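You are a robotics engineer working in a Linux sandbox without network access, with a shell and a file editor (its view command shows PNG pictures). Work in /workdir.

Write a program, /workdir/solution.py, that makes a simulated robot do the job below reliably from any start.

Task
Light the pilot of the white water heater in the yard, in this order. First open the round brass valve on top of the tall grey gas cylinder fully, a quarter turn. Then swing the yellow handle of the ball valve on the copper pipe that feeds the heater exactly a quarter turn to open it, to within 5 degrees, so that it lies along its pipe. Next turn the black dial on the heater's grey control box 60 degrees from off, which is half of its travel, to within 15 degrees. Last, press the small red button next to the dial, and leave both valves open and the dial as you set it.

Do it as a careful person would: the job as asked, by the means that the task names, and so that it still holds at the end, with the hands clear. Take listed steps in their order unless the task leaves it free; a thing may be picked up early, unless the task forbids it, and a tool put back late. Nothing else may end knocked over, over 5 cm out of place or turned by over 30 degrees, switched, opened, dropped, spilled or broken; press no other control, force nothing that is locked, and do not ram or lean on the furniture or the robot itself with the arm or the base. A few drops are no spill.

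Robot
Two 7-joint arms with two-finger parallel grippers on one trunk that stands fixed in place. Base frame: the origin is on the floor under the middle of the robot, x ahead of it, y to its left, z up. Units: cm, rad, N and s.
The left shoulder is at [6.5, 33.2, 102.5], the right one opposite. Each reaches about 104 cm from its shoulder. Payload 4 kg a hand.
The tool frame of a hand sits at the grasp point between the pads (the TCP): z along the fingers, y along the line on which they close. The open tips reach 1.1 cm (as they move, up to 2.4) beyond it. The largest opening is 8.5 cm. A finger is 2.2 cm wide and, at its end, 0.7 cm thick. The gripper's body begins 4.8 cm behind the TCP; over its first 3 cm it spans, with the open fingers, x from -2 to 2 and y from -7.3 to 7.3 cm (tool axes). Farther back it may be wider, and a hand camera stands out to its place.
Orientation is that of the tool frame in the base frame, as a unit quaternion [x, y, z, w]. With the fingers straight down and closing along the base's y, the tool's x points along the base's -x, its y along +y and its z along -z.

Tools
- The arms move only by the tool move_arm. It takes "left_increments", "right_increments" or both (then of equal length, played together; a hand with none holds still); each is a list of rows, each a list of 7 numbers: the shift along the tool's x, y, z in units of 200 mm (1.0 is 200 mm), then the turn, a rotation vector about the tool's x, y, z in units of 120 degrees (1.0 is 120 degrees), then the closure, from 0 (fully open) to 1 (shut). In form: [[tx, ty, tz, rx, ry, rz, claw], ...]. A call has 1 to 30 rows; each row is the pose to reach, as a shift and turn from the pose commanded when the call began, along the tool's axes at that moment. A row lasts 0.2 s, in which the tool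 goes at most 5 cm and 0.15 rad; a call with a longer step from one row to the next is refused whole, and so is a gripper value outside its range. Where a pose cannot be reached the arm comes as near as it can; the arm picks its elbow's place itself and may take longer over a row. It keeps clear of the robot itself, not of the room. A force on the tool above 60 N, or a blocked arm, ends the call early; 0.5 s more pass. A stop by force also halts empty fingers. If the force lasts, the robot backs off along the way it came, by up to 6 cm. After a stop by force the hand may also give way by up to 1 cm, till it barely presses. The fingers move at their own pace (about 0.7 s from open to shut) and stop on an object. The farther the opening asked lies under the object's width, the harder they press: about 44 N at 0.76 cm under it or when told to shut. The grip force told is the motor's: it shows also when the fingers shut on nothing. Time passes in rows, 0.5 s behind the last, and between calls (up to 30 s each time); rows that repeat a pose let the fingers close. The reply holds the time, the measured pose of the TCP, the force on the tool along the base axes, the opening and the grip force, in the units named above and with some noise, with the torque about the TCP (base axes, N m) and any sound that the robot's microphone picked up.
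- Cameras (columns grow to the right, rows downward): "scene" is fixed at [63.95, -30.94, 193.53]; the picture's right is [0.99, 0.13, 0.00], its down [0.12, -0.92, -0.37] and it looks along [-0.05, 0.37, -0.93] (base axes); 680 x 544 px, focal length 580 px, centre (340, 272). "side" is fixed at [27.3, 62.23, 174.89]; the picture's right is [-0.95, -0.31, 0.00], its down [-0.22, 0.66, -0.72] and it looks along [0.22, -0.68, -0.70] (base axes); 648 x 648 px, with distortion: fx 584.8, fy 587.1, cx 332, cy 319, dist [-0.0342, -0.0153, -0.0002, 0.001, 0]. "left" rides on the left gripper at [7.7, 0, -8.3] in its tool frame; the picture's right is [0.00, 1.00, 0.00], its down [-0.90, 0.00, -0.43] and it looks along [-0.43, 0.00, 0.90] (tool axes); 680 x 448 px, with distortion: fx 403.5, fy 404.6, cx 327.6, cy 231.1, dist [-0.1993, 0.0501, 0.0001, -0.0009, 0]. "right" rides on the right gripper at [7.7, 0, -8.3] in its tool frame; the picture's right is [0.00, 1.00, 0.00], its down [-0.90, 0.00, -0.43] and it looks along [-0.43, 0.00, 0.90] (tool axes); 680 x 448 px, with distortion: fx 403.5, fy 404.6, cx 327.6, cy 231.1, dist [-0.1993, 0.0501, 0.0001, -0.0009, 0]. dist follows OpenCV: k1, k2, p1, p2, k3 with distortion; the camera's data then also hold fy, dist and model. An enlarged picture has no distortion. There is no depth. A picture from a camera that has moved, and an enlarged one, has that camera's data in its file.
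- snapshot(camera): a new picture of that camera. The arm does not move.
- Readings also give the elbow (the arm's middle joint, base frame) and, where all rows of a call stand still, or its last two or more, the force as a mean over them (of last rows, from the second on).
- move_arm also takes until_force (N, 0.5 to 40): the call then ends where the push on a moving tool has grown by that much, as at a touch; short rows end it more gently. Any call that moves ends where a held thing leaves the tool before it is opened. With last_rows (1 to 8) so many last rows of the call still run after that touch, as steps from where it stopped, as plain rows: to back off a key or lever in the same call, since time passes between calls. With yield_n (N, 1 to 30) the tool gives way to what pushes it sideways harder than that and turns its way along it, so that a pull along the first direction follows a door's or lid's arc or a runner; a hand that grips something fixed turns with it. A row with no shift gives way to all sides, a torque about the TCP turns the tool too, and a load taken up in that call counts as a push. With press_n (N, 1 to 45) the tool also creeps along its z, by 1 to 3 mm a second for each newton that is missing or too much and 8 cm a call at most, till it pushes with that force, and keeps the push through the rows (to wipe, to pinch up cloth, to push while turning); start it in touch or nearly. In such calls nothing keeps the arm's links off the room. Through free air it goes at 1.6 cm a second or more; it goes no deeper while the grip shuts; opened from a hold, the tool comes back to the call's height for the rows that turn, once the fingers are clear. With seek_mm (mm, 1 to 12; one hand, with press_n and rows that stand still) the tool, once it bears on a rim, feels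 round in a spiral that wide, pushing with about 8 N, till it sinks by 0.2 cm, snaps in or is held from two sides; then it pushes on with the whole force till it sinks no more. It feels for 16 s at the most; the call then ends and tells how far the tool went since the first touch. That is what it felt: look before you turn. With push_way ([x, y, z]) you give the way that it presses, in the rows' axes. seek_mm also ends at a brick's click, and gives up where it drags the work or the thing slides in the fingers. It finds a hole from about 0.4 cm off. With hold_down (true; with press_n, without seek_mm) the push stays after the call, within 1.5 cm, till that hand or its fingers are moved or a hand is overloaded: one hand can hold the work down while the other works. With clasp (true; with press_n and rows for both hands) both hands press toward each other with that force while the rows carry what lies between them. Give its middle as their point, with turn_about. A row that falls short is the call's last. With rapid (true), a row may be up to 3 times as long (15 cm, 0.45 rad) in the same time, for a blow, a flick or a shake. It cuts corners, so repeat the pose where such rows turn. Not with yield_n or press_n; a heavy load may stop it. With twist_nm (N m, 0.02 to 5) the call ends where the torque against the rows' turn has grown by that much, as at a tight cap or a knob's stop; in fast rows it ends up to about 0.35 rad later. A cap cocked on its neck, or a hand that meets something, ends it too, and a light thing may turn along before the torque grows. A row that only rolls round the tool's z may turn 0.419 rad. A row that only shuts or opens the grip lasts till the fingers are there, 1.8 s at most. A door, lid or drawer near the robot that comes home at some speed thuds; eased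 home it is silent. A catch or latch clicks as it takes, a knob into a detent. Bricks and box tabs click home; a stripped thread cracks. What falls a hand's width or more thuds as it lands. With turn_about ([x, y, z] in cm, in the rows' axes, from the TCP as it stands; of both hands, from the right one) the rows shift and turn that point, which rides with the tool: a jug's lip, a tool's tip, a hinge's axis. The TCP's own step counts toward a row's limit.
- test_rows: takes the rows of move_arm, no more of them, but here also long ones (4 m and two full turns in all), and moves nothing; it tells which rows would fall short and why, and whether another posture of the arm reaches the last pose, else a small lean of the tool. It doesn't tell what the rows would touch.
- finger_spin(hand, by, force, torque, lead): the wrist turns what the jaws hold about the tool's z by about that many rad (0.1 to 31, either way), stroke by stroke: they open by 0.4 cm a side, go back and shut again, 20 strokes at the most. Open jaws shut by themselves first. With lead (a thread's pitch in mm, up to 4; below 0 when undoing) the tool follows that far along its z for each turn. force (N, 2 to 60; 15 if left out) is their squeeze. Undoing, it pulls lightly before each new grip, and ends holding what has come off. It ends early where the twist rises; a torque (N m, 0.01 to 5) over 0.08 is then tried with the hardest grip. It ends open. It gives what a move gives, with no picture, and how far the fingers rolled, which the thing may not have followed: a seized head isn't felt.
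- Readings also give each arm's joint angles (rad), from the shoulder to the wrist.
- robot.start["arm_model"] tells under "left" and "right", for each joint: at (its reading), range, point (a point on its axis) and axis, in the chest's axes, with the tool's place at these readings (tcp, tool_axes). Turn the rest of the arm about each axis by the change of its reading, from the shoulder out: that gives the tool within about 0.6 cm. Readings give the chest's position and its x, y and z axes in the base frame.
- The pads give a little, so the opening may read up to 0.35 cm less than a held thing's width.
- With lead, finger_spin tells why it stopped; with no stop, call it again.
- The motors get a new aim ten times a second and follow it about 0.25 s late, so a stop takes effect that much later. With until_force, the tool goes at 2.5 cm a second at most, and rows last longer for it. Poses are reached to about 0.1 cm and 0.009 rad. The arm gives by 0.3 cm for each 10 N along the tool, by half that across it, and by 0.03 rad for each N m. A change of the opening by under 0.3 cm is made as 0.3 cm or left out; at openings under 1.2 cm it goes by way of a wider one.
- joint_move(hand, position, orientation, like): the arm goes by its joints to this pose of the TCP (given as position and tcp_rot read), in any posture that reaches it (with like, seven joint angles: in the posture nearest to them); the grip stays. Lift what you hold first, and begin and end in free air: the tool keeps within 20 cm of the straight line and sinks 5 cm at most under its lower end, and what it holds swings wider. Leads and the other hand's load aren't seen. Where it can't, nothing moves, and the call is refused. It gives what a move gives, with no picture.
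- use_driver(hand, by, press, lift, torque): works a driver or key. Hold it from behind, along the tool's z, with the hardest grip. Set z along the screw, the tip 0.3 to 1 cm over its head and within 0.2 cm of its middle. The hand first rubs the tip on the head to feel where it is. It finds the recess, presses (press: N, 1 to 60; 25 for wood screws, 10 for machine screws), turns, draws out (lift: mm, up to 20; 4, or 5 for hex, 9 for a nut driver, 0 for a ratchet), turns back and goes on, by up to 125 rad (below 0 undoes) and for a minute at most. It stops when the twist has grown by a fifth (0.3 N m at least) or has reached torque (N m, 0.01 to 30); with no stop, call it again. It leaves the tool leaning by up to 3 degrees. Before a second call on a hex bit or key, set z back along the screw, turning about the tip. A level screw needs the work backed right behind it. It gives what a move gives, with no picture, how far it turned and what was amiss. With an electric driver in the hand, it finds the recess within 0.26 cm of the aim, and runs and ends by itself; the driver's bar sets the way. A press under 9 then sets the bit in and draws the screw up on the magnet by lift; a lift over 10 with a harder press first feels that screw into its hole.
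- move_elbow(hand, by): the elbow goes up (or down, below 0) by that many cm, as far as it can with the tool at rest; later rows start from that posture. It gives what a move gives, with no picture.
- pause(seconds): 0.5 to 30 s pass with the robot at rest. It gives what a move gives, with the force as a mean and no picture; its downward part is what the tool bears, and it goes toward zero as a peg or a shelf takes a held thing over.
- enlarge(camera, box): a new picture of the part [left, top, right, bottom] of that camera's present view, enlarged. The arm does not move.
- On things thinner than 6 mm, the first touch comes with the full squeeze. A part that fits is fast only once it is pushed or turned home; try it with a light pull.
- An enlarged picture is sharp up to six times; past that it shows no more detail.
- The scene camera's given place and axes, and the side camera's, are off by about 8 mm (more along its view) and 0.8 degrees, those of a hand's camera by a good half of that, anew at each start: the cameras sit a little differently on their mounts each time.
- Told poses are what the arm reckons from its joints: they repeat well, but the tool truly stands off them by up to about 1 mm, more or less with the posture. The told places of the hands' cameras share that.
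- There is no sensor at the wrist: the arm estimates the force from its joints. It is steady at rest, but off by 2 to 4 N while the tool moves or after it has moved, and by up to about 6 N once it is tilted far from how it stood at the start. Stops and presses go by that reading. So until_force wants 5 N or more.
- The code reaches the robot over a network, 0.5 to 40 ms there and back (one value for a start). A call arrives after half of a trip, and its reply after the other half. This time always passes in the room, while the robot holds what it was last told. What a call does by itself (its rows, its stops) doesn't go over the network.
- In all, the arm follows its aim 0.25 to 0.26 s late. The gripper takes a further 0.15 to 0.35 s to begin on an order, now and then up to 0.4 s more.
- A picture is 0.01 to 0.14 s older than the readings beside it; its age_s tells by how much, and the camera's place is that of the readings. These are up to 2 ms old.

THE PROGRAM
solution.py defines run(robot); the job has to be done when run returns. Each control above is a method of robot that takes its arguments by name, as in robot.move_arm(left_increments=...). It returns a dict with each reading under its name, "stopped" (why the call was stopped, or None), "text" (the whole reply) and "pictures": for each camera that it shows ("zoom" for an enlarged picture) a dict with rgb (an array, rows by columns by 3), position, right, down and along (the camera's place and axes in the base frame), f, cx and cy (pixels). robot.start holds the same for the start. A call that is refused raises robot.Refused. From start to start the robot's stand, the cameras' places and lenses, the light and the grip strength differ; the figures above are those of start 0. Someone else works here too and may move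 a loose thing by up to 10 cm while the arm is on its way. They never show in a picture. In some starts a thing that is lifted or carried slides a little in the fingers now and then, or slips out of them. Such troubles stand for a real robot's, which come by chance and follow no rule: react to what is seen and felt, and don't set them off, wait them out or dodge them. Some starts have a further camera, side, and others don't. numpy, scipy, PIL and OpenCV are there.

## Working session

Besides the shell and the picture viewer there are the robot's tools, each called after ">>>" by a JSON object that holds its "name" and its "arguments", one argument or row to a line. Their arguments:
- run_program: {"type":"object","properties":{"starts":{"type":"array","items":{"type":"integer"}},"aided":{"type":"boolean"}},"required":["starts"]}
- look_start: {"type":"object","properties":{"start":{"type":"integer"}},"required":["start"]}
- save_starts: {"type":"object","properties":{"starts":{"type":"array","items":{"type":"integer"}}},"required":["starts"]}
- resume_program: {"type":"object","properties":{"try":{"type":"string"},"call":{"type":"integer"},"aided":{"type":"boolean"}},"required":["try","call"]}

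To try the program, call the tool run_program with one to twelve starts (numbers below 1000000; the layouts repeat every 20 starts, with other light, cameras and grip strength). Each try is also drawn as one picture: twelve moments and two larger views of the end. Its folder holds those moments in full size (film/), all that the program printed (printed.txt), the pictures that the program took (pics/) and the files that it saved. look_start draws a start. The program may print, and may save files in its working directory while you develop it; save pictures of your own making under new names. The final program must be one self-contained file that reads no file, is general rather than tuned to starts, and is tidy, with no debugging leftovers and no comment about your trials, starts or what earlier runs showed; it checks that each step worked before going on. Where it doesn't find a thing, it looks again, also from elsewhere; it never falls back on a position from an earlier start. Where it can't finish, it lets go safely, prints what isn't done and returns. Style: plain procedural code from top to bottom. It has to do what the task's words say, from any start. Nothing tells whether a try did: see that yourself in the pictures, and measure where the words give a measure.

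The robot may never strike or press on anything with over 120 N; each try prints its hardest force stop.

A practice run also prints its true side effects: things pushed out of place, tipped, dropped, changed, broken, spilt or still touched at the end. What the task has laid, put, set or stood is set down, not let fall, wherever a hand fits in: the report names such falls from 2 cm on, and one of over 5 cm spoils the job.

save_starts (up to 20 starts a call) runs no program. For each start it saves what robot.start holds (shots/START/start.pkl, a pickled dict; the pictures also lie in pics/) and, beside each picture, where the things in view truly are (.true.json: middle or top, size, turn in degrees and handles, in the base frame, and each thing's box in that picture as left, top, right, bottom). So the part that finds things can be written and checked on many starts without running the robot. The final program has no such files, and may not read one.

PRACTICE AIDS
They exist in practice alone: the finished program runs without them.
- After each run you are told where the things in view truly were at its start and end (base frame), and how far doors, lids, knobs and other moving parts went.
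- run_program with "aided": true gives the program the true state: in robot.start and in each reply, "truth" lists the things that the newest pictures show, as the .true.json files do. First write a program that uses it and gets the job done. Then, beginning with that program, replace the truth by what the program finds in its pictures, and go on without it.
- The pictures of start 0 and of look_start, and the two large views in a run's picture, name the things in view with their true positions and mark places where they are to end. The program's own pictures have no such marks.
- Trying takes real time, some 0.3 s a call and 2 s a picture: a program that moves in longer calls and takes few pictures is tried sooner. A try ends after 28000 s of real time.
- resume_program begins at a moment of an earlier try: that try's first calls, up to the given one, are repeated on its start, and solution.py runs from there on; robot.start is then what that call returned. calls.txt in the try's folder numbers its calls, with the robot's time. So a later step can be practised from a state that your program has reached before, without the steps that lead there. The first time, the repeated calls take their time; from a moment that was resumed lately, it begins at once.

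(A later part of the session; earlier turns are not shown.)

View /tmp/m_side.png

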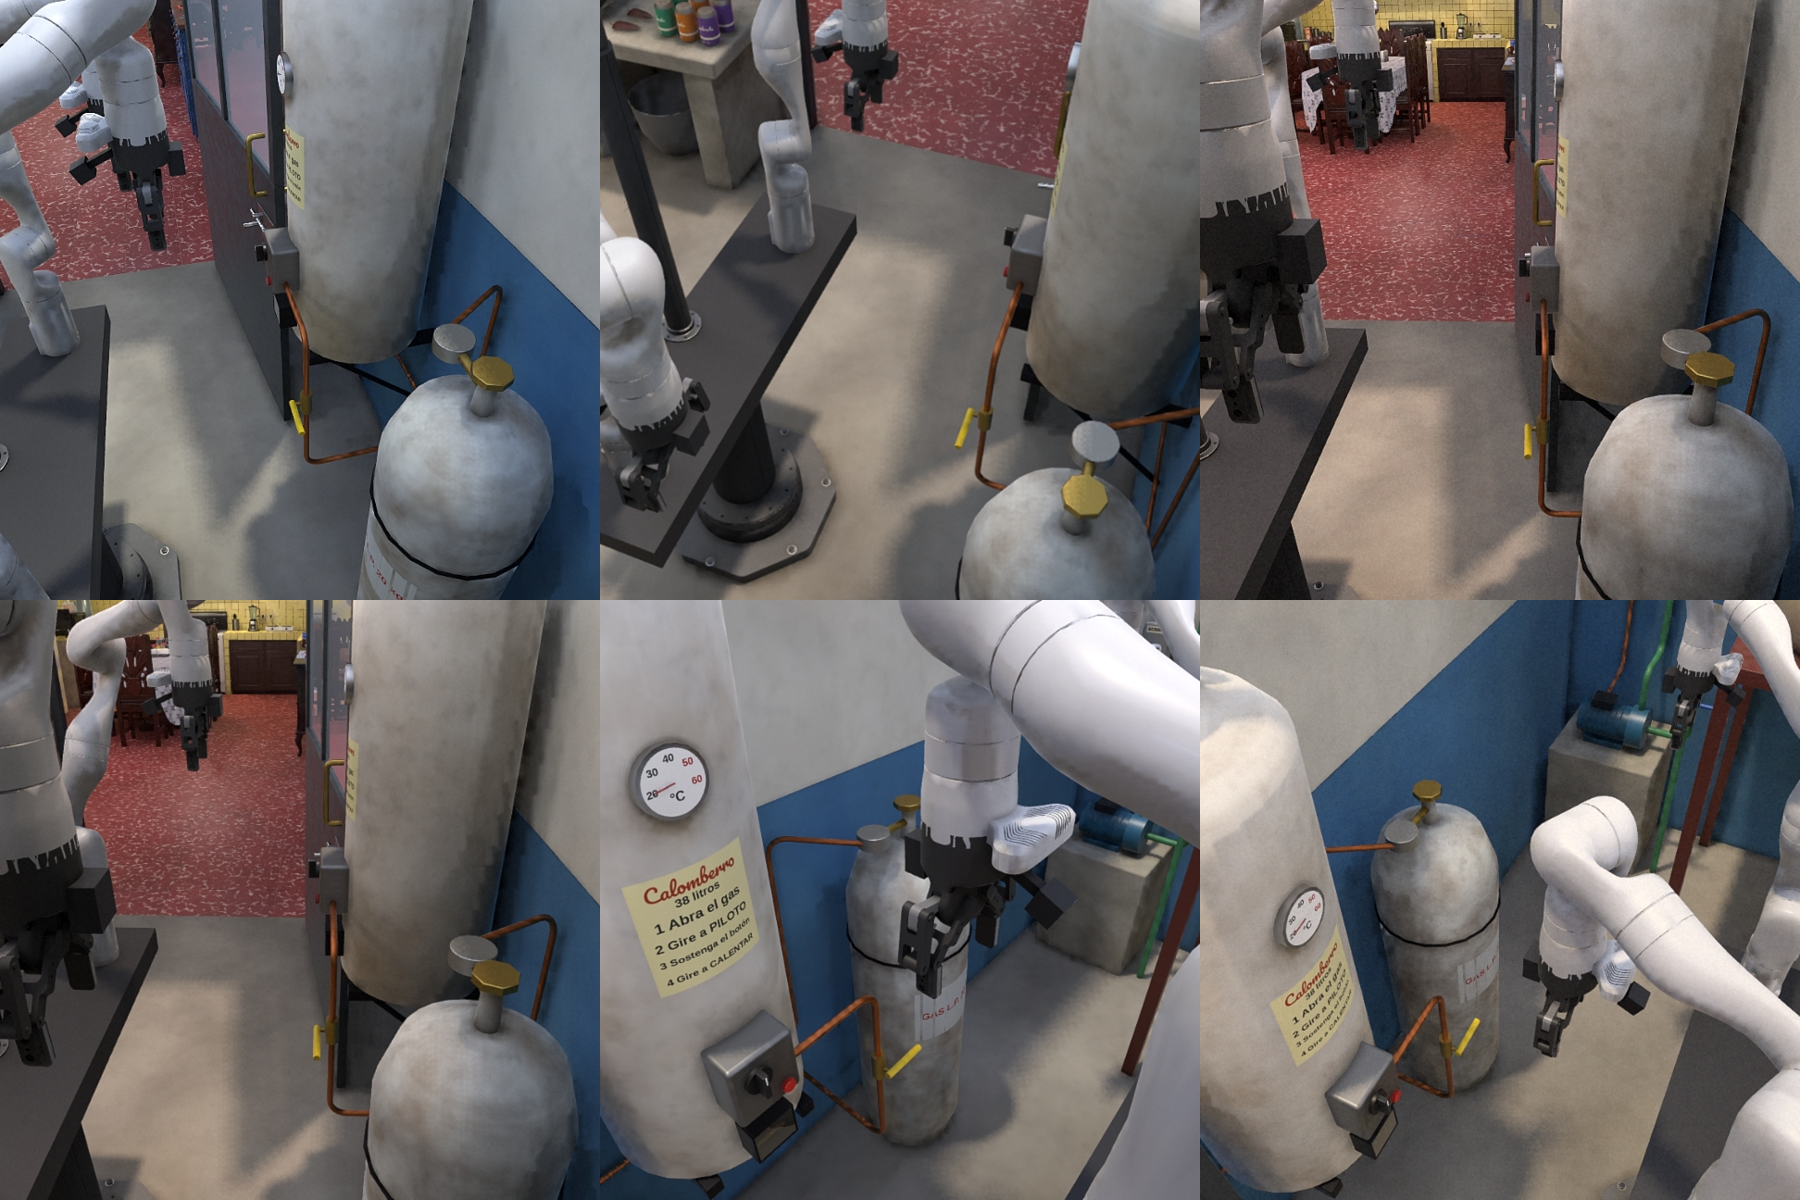

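```bash
mkdir -p /workdir/dev; cd /workdir/dev; cat > kin.py <<'E'
import numpy as np, pickle
from scipy.spatial.transform import Rotation as Rot
S=pickle.load(open('/workdir/shots/0/start.pkl','rb'))
AM=S['arm_model']; CH=np.array(S['chest position'])
def fk(hand,q,full=False):
    m=AM[hand]; R=np.eye(3); t=np.zeros(3); pts=[];axs=[]
    for a,p,q0,qi in zip(m['axis'],m['point'],m['at'],q):
        a=np.array(a);a=a/np.linalg.norm(a);p=np.array(p)
        pts.append(R@p+t+CH);axs.append(R@a)
        Ri=Rot.from_rotvec(a*(qi-q0)).as_matrix()
        t=R@(p-Ri@p)+t; R=R@Ri
    P=R@np.array(m['tcp'])+t+CH; T=R@np.array(m['tool_axes']).T
    return (P,T,np.array(pts),np.array(axs)) if full else (P,T)
def ik(hand,P,T,q,n=200,qref=None):
    q=np.array(q,float); rg=np.array(AM[hand]['range'])
    for i in range(n):
        p,R,pts,axs=fk(hand,q,True)
        e=np.r_[(P-p)/30,Rot.from_matrix(T@R.T).as_rotvec()]
        if np.linalg.norm(e)<1e-4: break
        J=np.r_[np.cross(axs,p-pts).T/30,axs.T]
        dq=J.T@np.linalg.solve(J@J.T+1e-3*np.eye(6),e)
        dq*=min(1,0.2/np.abs(dq).max())
        q=np.clip(q+dq,rg[:,0],rg[:,1])
    return q,np.linalg.norm(e)
def ray(p,u,v):
    import cv2
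    K=np.array([[p['f'],0,p['cx']],[0,p.get('fy',p['f']),p['cy']],[0,0,1]])
    x,y=cv2.undistortPoints(np.array([[[u,v]]],float),K,np.array(p.get('dist',np.zeros(5)),float))[0,0]
    d=x*p['right']+y*p['down']+p['along']; return p['position'],d/np.linalg.norm(d)
if __name__=='__main__':
    def onz(p,u,v,z):
        o,d=ray(p,u,v); return (o+d*(z-o[2])/d[2]).round(1)
    sc=S['pictures']['scene']; le=S['pictures']['left']; si=S['pictures']['side']
    def tri(*rs):
        A=sum(np.eye(3)-np.outer(d,d) for o,d in rs); b=sum((np.eye(3)-np.outer(d,d))@o for o,d in rs); return np.linalg.solve(A,b).round(1)
    print('plate corner',onz(sc,183,140,74),onz(sc,80,540,74),tri(ray(sc,183,140),ray(le,494,2)))
    print('regulator',tri(ray(sc,469,402),ray(si,180,247)))
    print('door foot',onz(le,428,187,0),onz(le,678,160,0))
    print('wall',onz(le,240,269,0))
    print('bolt',tri(ray(sc,362,66),ray(le,586,309)))
    print('wheel',onz(sc,449,478,108.5),onz(sc,493,480,108.5))
E
python3 kin.py
```

```text
plate corner [15.2 45.5 74. ] [ 16.5 -43.7  74. ] [14.5 46.8 72.2]
regulator [ 81.8 -14.2 106.6]
door foot [67.3 58.6  0. ] [ 53.4 161.    0. ]
wall [100.4  -9.7   0. ]
bolt [56.6 63.5 85.7]
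wheel [ 78.5 -25.8 108.5] [ 84.5 -25.2 108.5]
```

```bash
cd /workdir/dev; cat > lib0.py <<'E'
import numpy as np, pickle
from scipy.spatial.transform import Rotation as Rot
LAST={}
def note(r):
    LAST.update(r); return r
def pose(h):
    return np.array(LAST[h+'_position'],float), Rot.from_quat(LAST[h+'_tcp_rot']).as_matrix()
def frame(pitch,yaw=0,roll=0):
    "pitch: deg below level; roll 0: camera underneath; 180: on top"
    R0=np.array([[0,0,1],[0,1,0],[-1,0,0]],float)
    return Rot.from_euler('ZY',[yaw,pitch],degrees=True).as_matrix()@R0@Rot.from_euler('z',roll,degrees=True).as_matrix()
def rows_to(h,wps,claw):
    p0,R0=pose(h)
    return [list(R0.T@(p-p0)/20)+list(Rot.from_matrix(R0.T@R).as_rotvec()/np.radians(120))+[claw] for p,R in wps]
def line(h,p,R,step=4,astep=0.13):
    p0,R0=pose(h); rv=Rot.from_matrix(R0.T@R).as_rotvec()
    n=int(max(1,np.ceil(max(np.linalg.norm(p-p0)/step,np.linalg.norm(rv)/astep))))
    return [(p0+(p-p0)*k/n,R0@Rot.from_rotvec(rv*k/n).as_matrix()) for k in range(1,n+1)]
def show(h,tag,r):
    print(tag,'t',r['time'],r[h+'_position'],'F',r[h+'_force'],'T',r[h+'_ft_torque'],'op',r[h+'_opening'],r[h+'_grasp_force'],'q',r[h+'_joint angles'],'el',r[h+'_elbow'],'stop',r['stopped'],list(r.get('pictures',{})))
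def go(robot,h,p,R,claw=0,tag='',step=4,astep=0.13,**kw):
    p=np.array(p,float)
    r=note(robot.move_arm(**{h+'_increments':rows_to(h,line(h,p,R,step,astep)[:30],claw)},**kw))
    show(h,tag,r); a,b=pose(h); print('    err',(a-p).round(2),np.degrees(Rot.from_matrix(b@R.T).as_rotvec()).round(2))
    return r
def truth(robot):
    return {t['name']:t for t in robot.start['truth']}
E
cat > e1.py <<'E'
def run(robot):
    note(robot.start); print(robot.start['truth'])
    W=np.array([82,-25,108.]);D=np.array([58,34.5,95.]);C=np.array([58.8,4.5,70])
    R=frame(50); r=go(robot,'left',D-R[:,2]*16,R,tag='dial look'); print(r['text'],list(r))
    R=frame(40); go(robot,'left',D-R[:,2]*8,R,tag='dial look2')
    robot.enlarge(camera='left',box=[200,100,480,380])
    R=frame(45,-20); go(robot,'left',D-R[:,2]*14+[0,-10,0],R,tag='dial look3')
    R=frame(45,-20); go(robot,'left',C-R[:,2]*14,R,tag='lever look')
    R=frame(90,0,0); go(robot,'right',[48,-25,123],R,tag='r')
    for roll in (-170,170):
        R=frame(45,0,roll)
        print(robot.test_rows(right_increments=rows_to('right',[(W-R[:,2]*12,R)],0))['text'])
    R=frame(45,0,0); go(robot,'right',W-R[:,2]*12+[0,0,3],R,tag='r')
    R=frame(45,0,90); go(robot,'right',W-R[:,2]*12,R,tag='r')
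    R=frame(45,0,179); go(robot,'right',W-R[:,2]*12,R,tag='r')
E
cat lib0.py e1.py > ../solution.py
```

```text
(no output)
```

>>> {"name": "run_program", "arguments": {
  "starts": [0],
  "aided": true
}}

```text
start 0: the program ran to its end; ended at 20 s after 11 calls; force stops 0; side effects: none; picture: runs/002_start0/film.png
truly, at the start (base frame, cm): gas cylinder valve middle [82.0, -25.0, 108.0], turned to 0.0 degrees (shut 0.0, open 90.0); water heater gas cock middle [58.9, 4.5, 70.0], turned to -0.0 degrees (shut 0.0, open 90.0); water heater dial middle [58.0, 34.5, 95.0], turned to -0.0 degrees (shut 0.0, open 120.0); pilot button middle [58.4, 30.2, 89.5], slid to -0.0 (shut 0.0, open 0.4)
truly, at the end (base frame, cm): gas cylinder valve middle [82.0, -25.0, 108.0], turned to 0.0 degrees (shut 0.0, open 90.0); water heater gas cock middle [58.9, 4.5, 70.0], turned to -0.0 degrees (shut 0.0, open 90.0); water heater dial middle [58.0, 34.5, 95.0], turned to -0.0 degrees (shut 0.0, open 120.0); pilot button middle [58.4, 30.2, 89.5], slid to -0.0 (shut 0.0, open 0.4)
truly, parts that move: gas cylinder valve turns from 0 (shut) to 90 (open) degrees: 0 at the start, 0 to 0 on the way, 0 at the end; water heater gas cock turns from 0 (shut) to 90 (open) degrees: -0 at the start, -0 to -0 on the way, -0 at the end; water heater dial turns from 0 (shut) to 120 (open) degrees: -0 at the start, -0 to -0 on the way, -0 at the end; pilot button slides from 0 (shut) to 4 (open) mm: -0 at the start, -0 to -0 on the way, -0 at the end; yard door bolt slides from 35 (shut) to 0 (open) mm: 0 at the start, 0 to 0 on the way, 0 at the end
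ing: 8.53
right_grasp_force: 0.0
right_joint angles: [0.764, 0.356, 0.002, 0.822, 0.0, 1.962, 2.379]
right_elbow: [16.99, -23.19, 141.91]
left joints allow a turn about the tool's z of: [1.047, -6.283]
chest position: [0.01, 0.02, 102.48]
chest axes: [[1.0, 0.0, -0.0001], [0.0, 1.0, 0.0], [0.0001, 0.0, 1.0]] ['stopped', 'text', 'time', 'left_position', 'left_tcp_rot', 'left_force', 'left_ft_torque', 'left_opening', 'left_grasp_force', 'left_joint angles', 'left_elbow', 'right_position', 'right_tcp_rot', 'right_force', 'right_ft_torque', 'right_opening', 'right_grasp_force', 'right_joint angles', 'right_elbow', "left joints allow a turn about the tool's z of", 'chest position', 'chest axes', 'truth', 'pictures']
dial look2 t 4.7 [51.88, 34.58, 100.16] F [2.7, -0.8, 0.3] T [-0.2, 0.39, 0.07] op 8.53 0.2 q [1.724, -0.33, 1.583, 2.433, 2.162, 0.382, 1.115] el [9.19, 45.71, 142.51] stop None []
    err [0.01 0.08 0.02] [-0.15 -0.05  0.06]
dial look3 t 6.6 [48.66, 27.91, 104.81] F [3.6, 0.2, -0.2] T [-0.05, 0.57, -0.22] op 8.53 0.1 q [0.588, -0.133, 0.623, 2.272, 2.429, -0.316, 1.016] el [1.99, 36.38, 144.19] stop None []
    err [-0.04  0.02 -0.09] [ 0.19 -0.04  0.26]
lever look t 9.9 [49.48, 7.79, 79.93] F [1.5, 0.1, -0.1] T [-0.19, 0.27, -0.05] op 8.53 0.1 q [1.306, 0.979, 0.948, 2.405, 0.461, -0.833, 2.091] el [15.99, -0.81, 125.48] stop None []
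    err [-0.02 -0.1   0.03] [-0.18  0.13 -0.28]
r t 11.8 [48.05, -24.97, 122.96] F [-0.5, 1.3, 1.6] T [-0.31, -0.23, 0.27] op 8.53 0.1 q [0.229, 0.326, 0.082, 0.867, -0.033, 1.948, 2.981] el [19.3, -30.5, 142.3] stop None []
    err [ 0.05  0.03 -0.04] [0.23 0.   0.11]
right hand would fall short: row 1 (row 1: joint 6, 7 at its end (1 is at the shoulder); short by 22.2 cm and 2.531 rad; another posture of the arm reaches the last pose)
every row is in reach
r t 14.0 [73.39, -25.06, 119.56] F [1.5, 0.5, -0.5] T [0.08, 0.29, -0.23] op 8.53 0.1 q [0.25, 0.358, 0.12, 1.227, 0.096, 0.785, 2.948] el [20.48, -29.9, 141.89] stop None []
    err [-0.12 -0.06  0.07] [-0.11  0.08 -0.04]
r t 17.2 [73.64, -24.93, 116.45] F [1.1, 0.2, 0.3] T [0.0, 0.09, -0.15] op 8.53 0.0 q [0.501, 0.386, 0.51, 1.326, -0.183, 0.689, 1.567] el [20.4, -25.79, 141.29] stop None []
    err [ 0.13  0.07 -0.04] [-0.06 -0.08  0.15]
r t 20.1 [73.53, -25.04, 116.44] F [2.4, 1.7, 1.3] T [-0.03, 0.42, -0.23] op 8.53 0.1 q [0.714, 0.442, 0.876, 1.337, -0.473, 0.735, 0.206] el [20.4, -21.5, 140.29] stop None []
    err [ 0.02 -0.04 -0.05] [ 0.17 -0.03 -0.31]
```

```bash
cd /workdir/dev; ls ../runs/002_start0 ../runs/002_start0/pics; cat > e1.py <<'E'
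def run(robot):
    note(robot.start)
    def snap(h):
        r=robot.snapshot(camera=h); print('  snap',list(r),r['text'][:200])
    W=np.array([82,-25,108.]);D=np.array([58,34.5,95.]);C=np.array([58.8,4.5,70])
    R=frame(50); r=go(robot,'left',D-R[:,2]*16,R,tag='dial look'); snap('left')
    R=frame(40); go(robot,'left',D-R[:,2]*6,R,tag='dial look2'); snap('left')
    r=robot.enlarge(camera='left',box=[200,100,480,380]); print({k:v for k,v in r['pictures']['zoom'].items() if k!='rgb'})
    R=frame(60,-50); go(robot,'left',D-R[:,2]*8,R,tag='dial look3'); snap('left')
    R=frame(45,-20); go(robot,'left',D-R[:,2]*14+[0,-10,0],R,tag='dial look3')
    R=frame(45,-20); go(robot,'left',C-R[:,2]*10,R,tag='lever look'); snap('left')
    R=frame(90,0,0); go(robot,'right',[48,-25,123],R,tag='r')
    R=frame(45,0,0); go(robot,'right',W-R[:,2]*10+[0,0,1],R,tag='r'); snap('right')
    R=frame(45,0,90); go(robot,'right',W-R[:,2]*10,R,tag='r'); snap('right')
    R=frame(45,0,179); go(robot,'right',W-R[:,2]*10,R,tag='r'); snap('right')
E
cat lib0.py e1.py > ../solution.py
```

```text
../runs/002_start0:
calls.txt
film
film.png
pics
printed.txt
solution.py

../runs/002_start0/pics:
000_left.json
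000_left.png
000_right.json
000_right.png
000_scene.json
000_scene.png
000_side.json
000_side.png
003_zoom.json
003_zoom.png
```

>>> {"name": "run_program", "arguments": {
  "starts": [0],
  "aided": true
}}

```text
start 0: the program ran to its end; ended at 23 s after 17 calls; force stops 0; side effects: none; picture: runs/003_start0/film.png
truly, at the start (base frame, cm): gas cylinder valve middle [82.0, -25.0, 108.0], turned to 0.0 degrees (shut 0.0, open 90.0); water heater gas cock middle [58.9, 4.5, 70.0], turned to -0.0 degrees (shut 0.0, open 90.0); water heater dial middle [58.0, 34.5, 95.0], turned to -0.0 degrees (shut 0.0, open 120.0); pilot button middle [58.4, 30.2, 89.5], slid to -0.0 (shut 0.0, open 0.4)
truly, at the end (base frame, cm): gas cylinder valve middle [82.0, -25.0, 108.0], turned to 0.0 degrees (shut 0.0, open 90.0); water heater gas cock middle [58.9, 4.5, 70.0], turned to -0.0 degrees (shut 0.0, open 90.0); water heater dial middle [58.0, 34.5, 95.0], turned to -0.0 degrees (shut 0.0, open 120.0); pilot button middle [58.4, 30.2, 89.5], slid to -0.0 (shut 0.0, open 0.4)
truly, parts that move: gas cylinder valve turns from 0 (shut) to 90 (open) degrees: 0 at the start, 0 to 0 on the way, 0 at the end; water heater gas cock turns from 0 (shut) to 90 (open) degrees: -0 at the start, -0 to -0 on the way, -0 at the end; water heater dial turns from 0 (shut) to 120 (open) degrees: -0 at the start, -0 to -0 on the way, -0 at the end; pilot button slides from 0 (shut) to 4 (open) mm: -0 at the start, -0 to -0 on the way, -0 at the end; yard door bolt slides from 35 (shut) to 0 (open) mm: 0 at the start, 0 to 0 on the way, 0 at the end
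  0.23  0.11]
  snap ['stopped', 'text', 'taken', 'truth', 'pictures'] taken
dial look2 t 4.5 [53.48, 34.56, 98.77] F [2.7, 0.1, -0.1] T [-0.2, 0.22, 0.0] op 8.53 0.0 q [0.798, 0.175, 0.995, 2.416, 0.749, -0.349, 2.433] el [12.11, 27.89, 143.78] stop None []
    err [ 0.08  0.06 -0.09] [ 0.31 -0.31  0.15]
  snap ['stopped', 'text', 'taken', 'truth', 'pictures'] taken
{'position': array([42.08, 34.57, 98.15]), 'right': array([-2.0e-04,  1.0e+00,  4.6e-03]), 'down': array([ 0.2447, -0.0044,  0.9696]), 'along': array([ 0.9696,  0.0014, -0.2447]), 'f': 613.0, 'cx': 318.6, 'cy': 209.4, 'age_s': 0.037}
dial look3 t 7.4 [55.39, 37.6, 102.03] F [2.6, -1.3, 0.5] T [0.17, 0.43, -0.07] op 8.53 0.0 q [0.185, 0.422, 0.834, 1.677, 2.257, -1.265, 1.796] el [23.5, 30.5, 140.71] stop None []
    err [-0.04  0.04  0.1 ] [-0.12  0.11 -0.15]
  snap ['stopped', 'text', 'taken', 'truth', 'pictures'] taken
dial look3 t 9.1 [48.74, 27.87, 104.96] F [1.6, -0.6, -0.2] T [-0.13, 0.42, -0.14] op 8.53 0.1 q [0.583, -0.134, 0.618, 2.271, 2.423, -0.316, 1.023] el [2.01, 36.51, 144.2] stop None []
    err [ 0.04 -0.02  0.06] [ 0.11 -0.13  0.12]
lever look t 12.7 [51.93, 6.77, 77.06] F [2.9, 0.1, -0.2] T [-0.2, 0.36, -0.13] op 8.53 0.1 q [1.265, 1.08, 0.916, 2.32, 0.436, -0.852, 2.049] el [18.0, -2.4, 121.89] stop None []
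    err [-0.23 -0.15 -0.01] [-0.33  0.16 -0.22]
  snap ['stopped', 'text', 'taken', 'truth', 'pictures'] taken
r t 14.7 [48.03, -25.0, 123.0] F [1.2, 1.4, -0.8] T [-0.16, 0.11, 0.15] op 8.53 0.2 q [0.229, 0.326, 0.082, 0.867, -0.033, 1.95, 2.981] el [19.29, -30.5, 142.31] stop None []
    err [0.03 0.   0.  ] [0.23 0.   0.11]
r t 16.8 [74.91, -25.01, 116.03] F [0.8, 1.2, -0.2] T [-0.02, -0.07, -0.18] op 8.53 0.1 q [0.168, 0.405, -0.003, 1.264, 0.194, 0.71, 2.876] el [22.4, -30.8, 141.19] stop None []
    err [-0.02 -0.01 -0.04] [-0.32  0.33 -0.13]
  snap ['stopped', 'text', 'taken', 'truth', 'pictures'] taken
r t 20.0 [74.94, -25.01, 115.06] F [0.9, 1.9, 1.0] T [0.02, 0.21, -0.32] op 8.53 0.1 q [0.367, 0.405, 0.321, 1.319, -0.075, 0.646, 1.492] el [21.8, -27.48, 141.09] stop None []
    err [ 0.01 -0.01 -0.01] [ 0.45 -0.44  0.19]
  snap ['stopped', 'text', 'taken', 'truth', 'pictures'] taken
r t 22.9 [74.92, -24.99, 115.09] F [1.7, 1.1, 1.1] T [0.04, 0.33, -0.25] op 8.53 0.2 q [0.621, 0.461, 0.744, 1.312, -0.4, 0.707, 0.154] el [21.9, -22.5, 140.0] stop None []
    err [-0.01  0.01  0.02] [-0.19  0.18 -0.34]
  snap ['stopped', 'text', 'taken', 'truth', 'pictures'] taken
```

```bash
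cd /workdir; cat > dev/mont.py <<'E'
import sys
from PIL import Image, ImageDraw
out,cols,w=sys.argv[1],int(sys.argv[2]),int(sys.argv[3]); fs=sys.argv[4:]
ims=[Image.open(f).convert('RGB') for f in fs]
ims=[im.resize((w,int(im.height*w/im.width)),Image.LANCZOS) for im in ims]
h=max(im.height for im in ims)
W=Image.new('RGB',(cols*w,h*((len(ims)+cols-1)//cols)))
for j,(im,f) in enumerate(zip(ims,fs)):
    ImageDraw.Draw(im).text((3,3),f[-40:],fill=(255,255,0))
    W.paste(im,((j%cols)*w,(j//cols)*h))
W.save(out)
E
ls runs/003_start0/pics | grep png; python3 dev/mont.py /tmp/m.png 3 680 $(ls runs/003_start0/pics/*.png | grep -v 000_)
```

```text
000_left.png
000_right.png
000_scene.png
000_side.png
002_left.png
004_left.png
005_zoom.png
008_left.png
012_left.png
015_right.png
018_right.png
020_right.png
```

View /tmp/m.png

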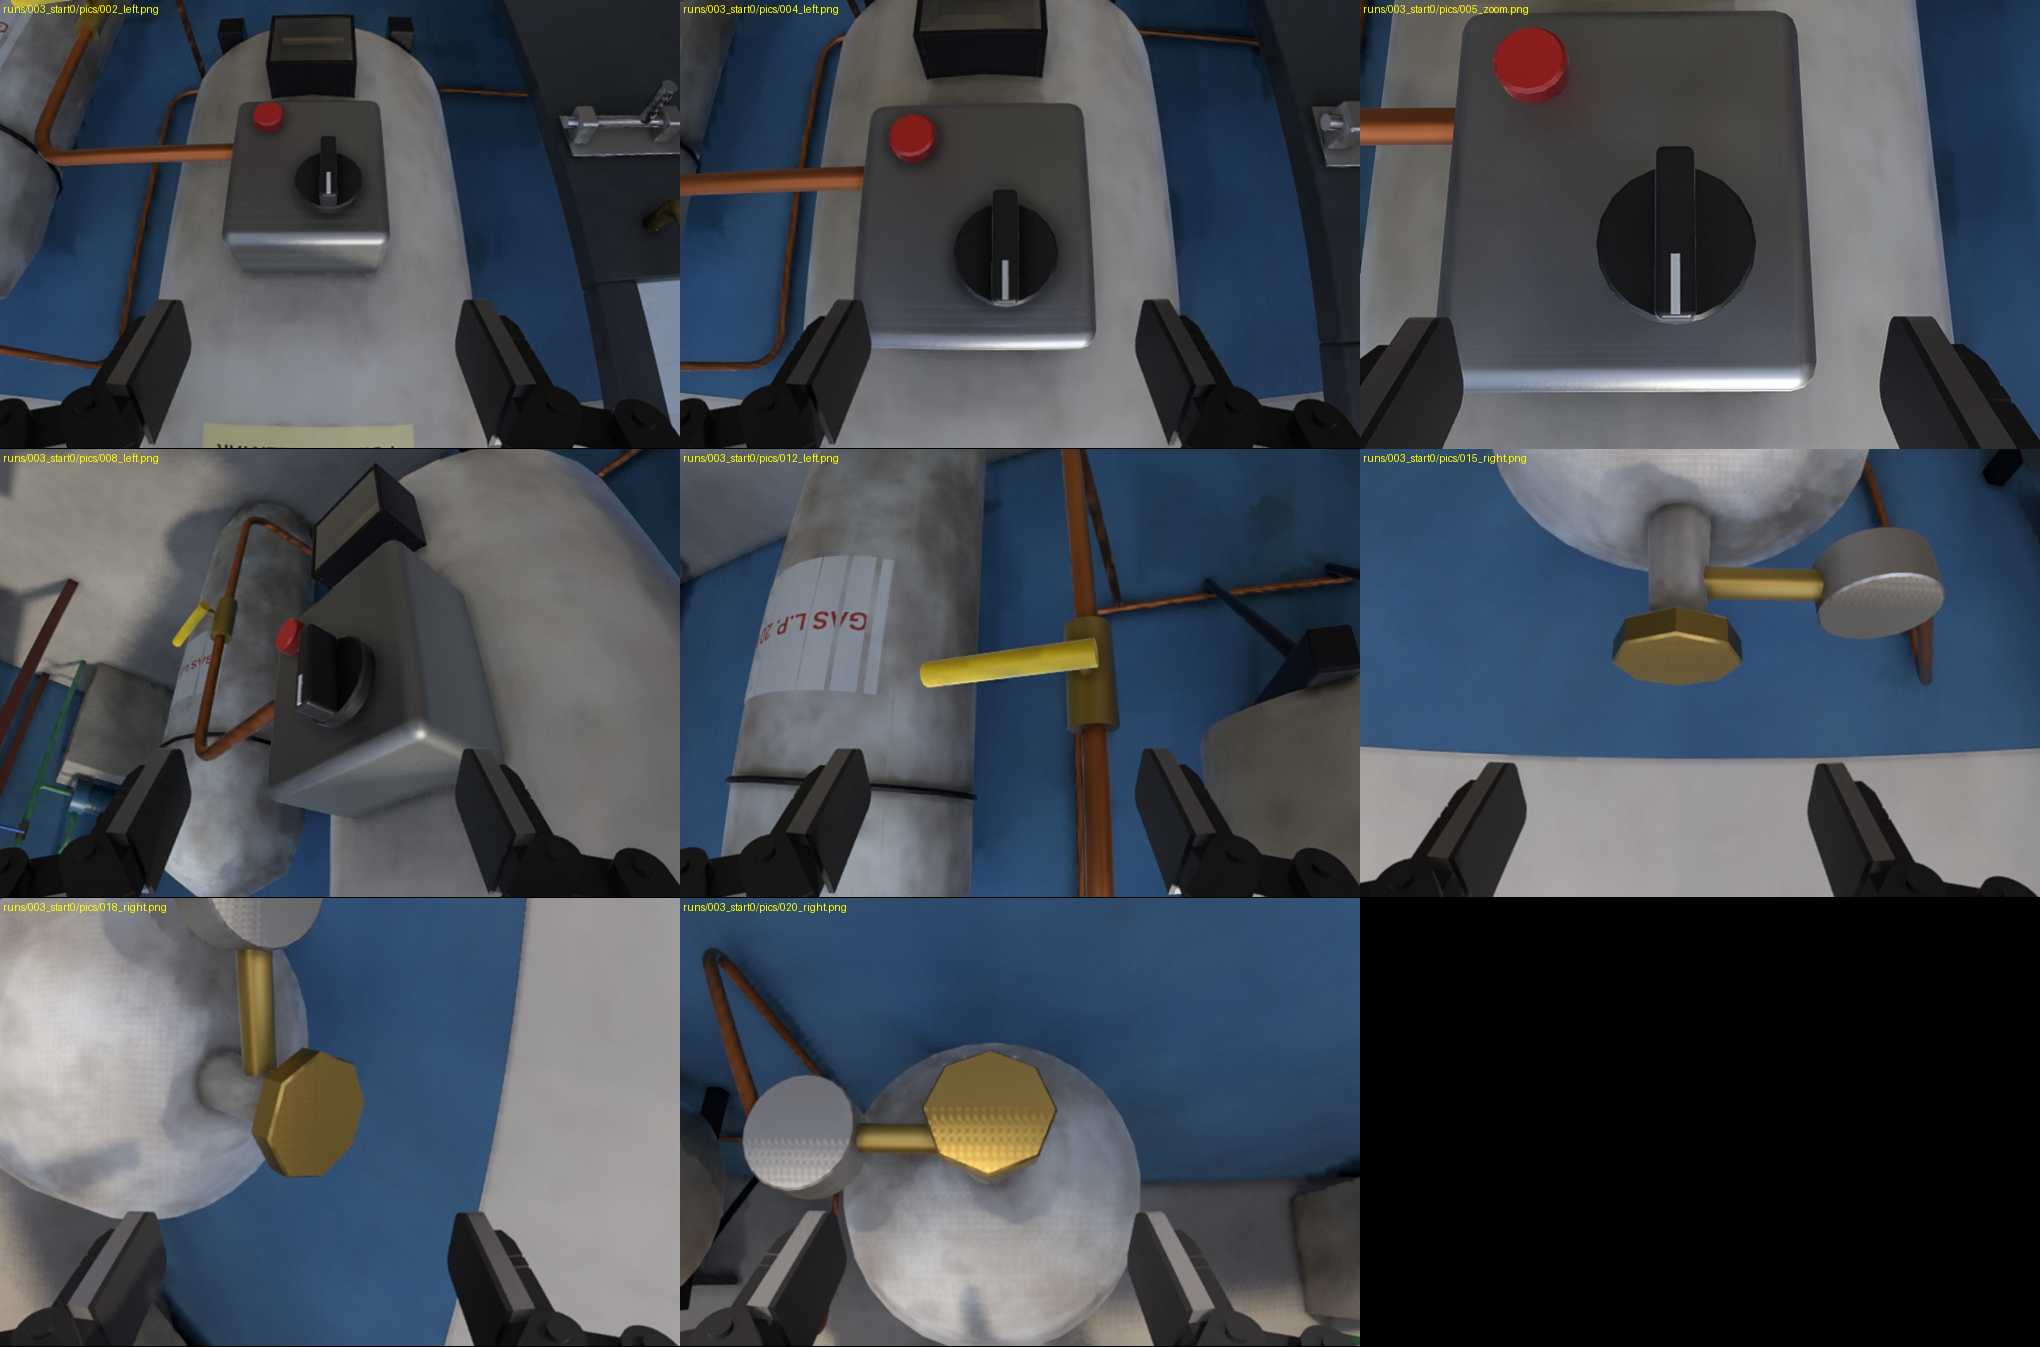

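```bash
cd /workdir/dev; cat > e2.py <<'E'
def tv(r,name):
    return [t['now'] for t in r['truth'] if name in t['name']]
def arc(robot,h,c,ax,deg,claw,n=None,**kw):
    n=n or int(np.ceil(abs(deg)/4))
    p0,R0=pose(h); ax=R0.T@np.array(ax,float)
    rows=[[0,0,0]+list(ax*deg*k/n/120)+[claw] for k in range(1,n+1)]
    rows+=[rows[-1]]*2
    r=note(robot.move_arm(**{h+'_increments':rows},turn_about=list(R0.T@(np.array(c)-p0)),**kw)); return r
def grip(robot,h,claw,n=6,**kw):
    r=note(robot.move_arm(**{h+'_increments':[[0]*6+[claw]]*n},**kw)); return r
def brief(h,tag,r):
    print(tag,r['time'],r[h+'_position'],'F',r[h+'_force'],'T',r[h+'_ft_torque'],'op',r[h+'_opening'],r[h+'_grasp_force'],r['stopped'],[t['now'] for t in r['truth']],[l for l in r['text'].split('\n') if 'sound' in l or 'hear' in l])
def run(robot):
    note(robot.start)
    W=np.array([82,-25,108.3]);D=np.array([58,34.5,95.]);C=np.array([58.8,4.5,70])
    h='right'
    R=frame(90,0,0); go(robot,h,[48,-25,123],R,tag='r')
    R=frame(45,0,0); go(robot,h,W-R[:,2]*10+[0,0,1],R,tag='r')
    R=frame(45,0,179); go(robot,h,W-R[:,2]*10,R,tag='r')
    R=frame(45,0,180); go(robot,h,W,R,tag='r')
    brief(h,'at',grip(robot,h,0.1))
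    brief(h,'vertex',grip(robot,h,1))
    brief(h,'open',grip(robot,h,0.1))
    R=frame(45,-22.5,180); go(robot,h,W,R,0.1,tag='r')
    brief(h,'flat',grip(robot,h,1)); robot.snapshot(camera='right')
    for k in range(5): brief(h,'turn',arc(robot,h,W,[0,0,1],10,1))
    brief(h,'open',grip(robot,h,0.1))
    R=frame(45,-17.5,180); go(robot,h,W,R,0.1,tag='r')
    brief(h,'flat',grip(robot,h,1))
    for k in range(3): brief(h,'turn',arc(robot,h,W,[0,0,1],10,1))
    for k in range(6): brief(h,'turn',arc(robot,h,W,[0,0,1],3,1))
    brief(h,'open',grip(robot,h,0.1))
    p,R=pose(h); go(robot,h,p-R[:,2]*10,R,0.1,tag='r')
    for c in (0.2,0.3,0.4,0.5,0.6,0.7,0.8,0.85,0.9,1): brief(h,'claw %g'%c,grip(robot,h,c))
    robot.snapshot(camera='right')
E
cat lib0.py e2.py > ../solution.py
```

```text
(no output)
```

>>> {"name": "run_program", "arguments": {
  "starts": [0],
  "aided": true
}}

```text
start 0: the program ran to its end; ended at 72 s after 40 calls; force stops 0; side effects: none; picture: runs/004_start0/film.png
truly, at the start (base frame, cm): gas cylinder valve middle [82.0, -25.0, 108.0], turned to 0.0 degrees (shut 0.0, open 90.0); water heater gas cock middle [58.9, 4.5, 70.0], turned to -0.0 degrees (shut 0.0, open 90.0); water heater dial middle [58.0, 34.5, 95.0], turned to -0.0 degrees (shut 0.0, open 120.0); pilot button middle [58.4, 30.2, 89.5], slid to -0.0 (shut 0.0, open 0.4)
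truly, at the end (base frame, cm): gas cylinder valve middle [82.0, -25.0, 108.0], turned to 90.0 degrees (shut 0.0, open 90.0); water heater gas cock middle [58.9, 4.5, 70.0], turned to -0.0 degrees (shut 0.0, open 90.0); water heater dial middle [58.0, 34.5, 95.0], turned to -0.0 degrees (shut 0.0, open 120.0); pilot button middle [58.4, 30.2, 89.5], slid to -0.0 (shut 0.0, open 0.4)
truly, parts that move: gas cylinder valve turns from 0 (shut) to 90 (open) degrees: 0 at the start, 0 to 90 on the way, 90 at the end; water heater gas cock turns from 0 (shut) to 90 (open) degrees: -0 at the start, -0 to -0 on the way, -0 at the end; water heater dial turns from 0 (shut) to 120 (open) degrees: -0 at the start, -0 to -0 on the way, -0 at the end; pilot button slides from 0 (shut) to 4 (open) mm: -0 at the start, -0 to -0 on the way, -0 at the end
-24.94, 108.28] F [1.3, 3.3, 0.0] T [0.18, 0.11, -0.17] op 6.36 43.7 None [69.9, -0.0, -0.0, -0.0] []
turn 39.6 [81.95, -24.96, 108.29] F [0.8, 2.8, 1.3] T [0.12, 0.29, -0.3] op 6.36 43.5 None [79.8, -0.0, -0.0, -0.0] []
turn 40.7 [81.94, -24.98, 108.3] F [1.3, 3.3, 0.8] T [0.15, 0.08, -0.33] op 6.36 43.1 None [82.8, -0.0, -0.0, -0.0] []
turn 41.9 [81.94, -24.98, 108.3] F [0.1, 1.4, 0.0] T [0.34, 0.08, -0.05] op 6.36 43.4 None [85.5, -0.0, -0.0, -0.0] []
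turn 43.0 [81.95, -24.99, 108.3] F [1.0, 1.0, 0.8] T [0.21, 0.35, -0.29] op 6.36 43.2 None [88.7, -0.0, -0.0, -0.0] []
turn 44.1 [81.97, -24.98, 108.3] F [0.9, 2.9, 1.3] T [0.21, 0.35, -0.4] op 6.36 43.2 None [90.0, -0.0, -0.0, -0.0] []
turn 45.3 [82.03, -24.96, 108.28] F [3.6, 4.4, 0.6] T [0.31, 0.29, -0.93] op 6.31 42.2 None [90.0, -0.0, -0.0, -0.0] []
turn 46.4 [82.03, -24.96, 108.28] F [1.0, 3.9, 1.2] T [0.22, 0.21, -1.53] op 6.31 42.2 None [90.0, -0.0, -0.0, -0.0] []
open 48.6 [81.95, -25.01, 108.26] F [0.7, 0.6, 1.1] T [0.17, 0.14, 0.03] op 7.64 0.1 None [90.0, -0.0, -0.0, -0.0] []
r t 50.5 [75.86, -28.54, 115.31] F [1.5, 0.9, 1.1] T [0.12, 0.29, -0.05] op 7.64 0.1 q [0.0, 0.499, 0.239, 1.15, -0.74, 0.976, 0.969] el [26.32, -33.6, 139.28] stop None []
    err [-0.04  0.09 -0.04] [ 0.07 -0.25  0.  ]
claw 0.2 53.1 [75.86, -28.65, 115.33] F [1.6, -0.5, 2.0] T [0.22, 0.4, 0.07] op 6.85 0.1 None [90.0, -0.0, -0.0, -0.0] []
claw 0.3 55.3 [75.86, -28.65, 115.33] F [1.6, -0.5, 2.0] T [0.22, 0.4, 0.06] op 5.96 0.2 None [90.0, -0.0, -0.0, -0.0] []
claw 0.4 57.4 [75.86, -28.65, 115.32] F [1.6, -0.6, 2.0] T [0.23, 0.39, 0.07] op 5.17 0.1 None [90.0, -0.0, -0.0, -0.0] []
claw 0.5 59.6 [75.86, -28.65, 115.32] F [1.6, -0.5, 2.0] T [0.22, 0.4, 0.06] op 4.24 0.0 None [90.0, -0.0, -0.0, -0.0] []
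claw 0.6 61.7 [75.86, -28.65, 115.32] F [1.5, -0.5, 2.0] T [0.22, 0.39, 0.07] op 3.44 0.0 None [90.0, -0.0, -0.0, -0.0] []
claw 0.7 63.8 [75.86, -28.65, 115.32] F [1.6, -0.5, 2.0] T [0.22, 0.39, 0.06] op 2.56 0.0 None [90.0, -0.0, -0.0, -0.0] []
claw 0.8 65.8 [75.86, -28.65, 115.32] F [1.5, -0.5, 2.0] T [0.21, 0.39, 0.06] op 1.76 0.1 None [90.0, -0.0, -0.0, -0.0] []
claw 0.85 67.9 [75.86, -28.65, 115.32] F [1.5, -0.4, 2.0] T [0.2, 0.39, 0.05] op 1.25 0.0 None [90.0, -0.0, -0.0, -0.0] []
claw 0.9 70.1 [75.86, -28.65, 115.32] F [1.5, -0.4, 2.1] T [0.21, 0.39, 0.05] op 0.88 0.0 None [90.0, -0.0, -0.0, -0.0] []
claw 1 72.2 [75.86, -28.65, 115.32] F [1.5, -0.4, 2.0] T [0.21, 0.39, 0.04] op 0.0 34.1 None [90.0, -0.0, -0.0, -0.0] []
```

```bash
cd /workdir; cat $(ls -d runs/* | tail -1)/printed.txt | cut -c1-220
```

```text
r t 2.0 [47.98, -25.04, 123.01] F [-0.9, 0.8, 0.1] T [-0.22, -0.16, 0.08] op 8.53 0.0 q [0.229, 0.325, 0.084, 0.867, -0.033, 1.95, 2.981] el [19.2, -30.51, 142.31] stop None []
    err [-0.02 -0.04  0.01] [0.23 0.   0.11]
r t 3.9 [74.93, -24.99, 116.38] F [0.5, 1.5, 0.0] T [0.05, 0.03, -0.31] op 8.53 0.0 q [0.188, 0.401, 0.031, 1.26, 0.166, 0.712, 2.896] el [22.29, -30.41, 141.21] stop None []
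    err [0.   0.01 0.01] [-0.32  0.18 -0.13]
r t 9.4 [74.88, -25.0, 115.38] F [1.4, 1.3, 1.0] T [-0.05, 0.3, -0.38] op 8.53 0.2 q [0.616, 0.452, 0.731, 1.316, -0.394, 0.698, 0.154] el [21.71, -22.69, 140.1] stop None []
    err [-0.05  0.    0.01] [ 0.02 -0.18 -0.25]
r t 10.6 [82.12, -25.01, 108.2] F [1.5, 0.4, -0.2] T [0.08, 0.04, -0.14] op 8.53 0.0 q [0.471, 0.656, 0.642, 1.197, -0.545, 0.63, 0.227] el [29.5, -21.8, 135.58] stop None []
    err [ 0.12 -0.01 -0.1 ] [ 0.12 -0.03  0.3 ]
at 12.7 [82.11, -25.02, 108.24] F [2.3, 0.8, 1.0] T [0.05, 0.3, -0.25] op 7.71 0.0 None [0.0, -0.0, -0.0, -0.0] []
vertex 15.1 [82.06, -24.93, 108.28] F [1.5, 2.8, 3.9] T [0.07, 0.31, -0.46] op 6.36 43.0 None [0.1, -0.0, -0.0, -0.0] []
open 17.2 [82.04, -25.03, 108.23] F [0.5, 0.3, -0.3] T [0.17, 0.1, -0.29] op 7.69 0.1 None [0.1, -0.0, -0.0, -0.0] []
r t 18.7 [81.97, -24.97, 108.37] F [0.8, 1.1, 0.8] T [0.0, 0.19, -0.18] op 7.69 0.1 q [0.702, 0.826, 1.007, 1.047, -0.408, 0.819, -0.384] el [30.41, -13.4, 130.6] stop None []
    err [-0.03  0.03  0.07] [ 0.31 -0.29 -0.08]
flat 20.8 [81.99, -24.92, 108.4] F [2.1, 3.1, 3.9] T [0.25, 0.47, -0.51] op 6.36 43.2 None [0.1, -0.0, -0.0, -0.0] []
turn 22.4 [81.99, -24.93, 108.41] F [1.5, 3.5, 1.6] T [0.04, -0.09, -0.22] op 6.36 43.2 None [9.7, -0.0, -0.0, -0.0] []
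turn 24.0 [81.98, -24.94, 108.42] F [3.0, 4.2, 3.2] T [-0.06, 0.37, -0.13] op 6.36 43.2 None [19.9, -0.0, -0.0, -0.0] []
turn 25.5 [81.99, -24.94, 108.44] F [2.5, 1.6, 3.4] T [0.45, 0.24, 0.17] op 6.36 43.3 None [29.7, -0.0, -0.0, -0.0] []
turn 27.0 [81.99, -24.96, 108.44] F [1.9, 3.0, 3.6] T [0.0, 0.08, -0.24] op 6.36 44.0 None [39.6, -0.0, -0.0, -0.0] []
turn 28.6 [82.0, -24.97, 108.44] F [0.8, 2.4, 5.5] T [0.0, 0.54, -0.21] op 6.36 43.2 None [49.6, -0.0, -0.0, -0.0] []
open 30.7 [81.97, -25.03, 108.34] F [0.7, 0.2, 1.0] T [0.11, 0.14, -0.13] op 7.69 0.1 None [50.0, -0.0, -0.0, -0.0] []
r t 32.6 [81.99, -25.02, 108.25] F [2.0, 0.4, 0.4] T [0.11, 0.33, -0.22] op 7.69 0.1 q [0.681, 0.784, 0.96, 1.107, -0.457, 0.752, -0.23] el [29.9, -14.72, 131.9] stop None []
    err [-0.01 -0.02 -0.05] [0.13 0.04 0.37]
flat 35.0 [81.96, -24.91, 108.26] F [0.0, 3.6, 1.7] T [0.19, 0.31, -0.35] op 6.36 43.2 None [49.9, -0.0, -0.0, -0.0] []
turn 36.5 [81.95, -24.92, 108.27] F [1.4, 3.7, -0.2] T [-0.06, 0.08, -0.24] op 6.36 43.7 None [59.8, -0.0, -0.0, -0.0] []
turn 38.1 [81.95, -24.94, 108.28] F [1.3, 3.3, 0.0] T [0.18, 0.11, -0.17] op 6.36 43.7 None [69.9, -0.0, -0.0, -0.0] []
turn 39.6 [81.95, -24.96, 108.29] F [0.8, 2.8, 1.3] T [0.12, 0.29, -0.3] op 6.36 43.5 None [79.8, -0.0, -0.0, -0.0] []
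turn 40.7 [81.94, -24.98, 108.3] F [1.3, 3.3, 0.8] T [0.15, 0.08, -0.33] op 6.36 43.1 None [82.8, -0.0, -0.0, -0.0] []
turn 41.9 [81.94, -24.98, 108.3] F [0.1, 1.4, 0.0] T [0.34, 0.08, -0.05] op 6.36 43.4 None [85.5, -0.0, -0.0, -0.0] []
turn 43.0 [81.95, -24.99, 108.3] F [1.0, 1.0, 0.8] T [0.21, 0.35, -0.29] op 6.36 43.2 None [88.7, -0.0, -0.0, -0.0] []
turn 44.1 [81.97, -24.98, 108.3] F [0.9, 2.9, 1.3] T [0.21, 0.35, -0.4] op 6.36 43.2 None [90.0, -0.0, -0.0, -0.0] []
turn 45.3 [82.03, -24.96, 108.28] F [3.6, 4.4, 0.6] T [0.31, 0.29, -0.93] op 6.31 42.2 None [90.0, -0.0, -0.0, -0.0] []
turn 46.4 [82.03, -24.96, 108.28] F [1.0, 3.9, 1.2] T [0.22, 0.21, -1.53] op 6.31 42.2 None [90.0, -0.0, -0.0, -0.0] []
open 48.6 [81.95, -25.01, 108.26] F [0.7, 0.6, 1.1] T [0.17, 0.14, 0.03] op 7.64 0.1 None [90.0, -0.0, -0.0, -0.0] []
r t 50.5 [75.86, -28.54, 115.31] F [1.5, 0.9, 1.1] T [0.12, 0.29, -0.05] op 7.64 0.1 q [0.0, 0.499, 0.239, 1.15, -0.74, 0.976, 0.969] el [26.32, -33.6, 139.28] stop None []
    err [-0.04  0.09 -0.04] [ 0.07 -0.25  0.  ]
claw 0.2 53.1 [75.86, -28.65, 115.33] F [1.6, -0.5, 2.0] T [0.22, 0.4, 0.07] op 6.85 0.1 None [90.0, -0.0, -0.0, -0.0] []
claw 0.3 55.3 [75.86, -28.65, 115.33] F [1.6, -0.5, 2.0] T [0.22, 0.4, 0.06] op 5.96 0.2 None [90.0, -0.0, -0.0, -0.0] []
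claw 0.4 57.4 [75.86, -28.65, 115.32] F [1.6, -0.6, 2.0] T [0.23, 0.39, 0.07] op 5.17 0.1 None [90.0, -0.0, -0.0, -0.0] []
claw 0.5 59.6 [75.86, -28.65, 115.32] F [1.6, -0.5, 2.0] T [0.22, 0.4, 0.06] op 4.24 0.0 None [90.0, -0.0, -0.0, -0.0] []
claw 0.6 61.7 [75.86, -28.65, 115.32] F [1.5, -0.5, 2.0] T [0.22, 0.39, 0.07] op 3.44 0.0 None [90.0, -0.0, -0.0, -0.0] []
claw 0.7 63.8 [75.86, -28.65, 115.32] F [1.6, -0.5, 2.0] T [0.22, 0.39, 0.06] op 2.56 0.0 None [90.0, -0.0, -0.0, -0.0] []
claw 0.8 65.8 [75.86, -28.65, 115.32] F [1.5, -0.5, 2.0] T [0.21, 0.39, 0.06] op 1.76 0.1 None [90.0, -0.0, -0.0, -0.0] []
claw 0.85 67.9 [75.86, -28.65, 115.32] F [1.5, -0.4, 2.0] T [0.2, 0.39, 0.05] op 1.25 0.0 None [90.0, -0.0, -0.0, -0.0] []
claw 0.9 70.1 [75.86, -28.65, 115.32] F [1.5, -0.4, 2.1] T [0.21, 0.39, 0.05] op 0.88 0.0 None [90.0, -0.0, -0.0, -0.0] []
claw 1 72.2 [75.86, -28.65, 115.32] F [1.5, -0.4, 2.0] T [0.21, 0.39, 0.04] op 0.0 34.1 None [90.0, -0.0, -0.0, -0.0] []
```

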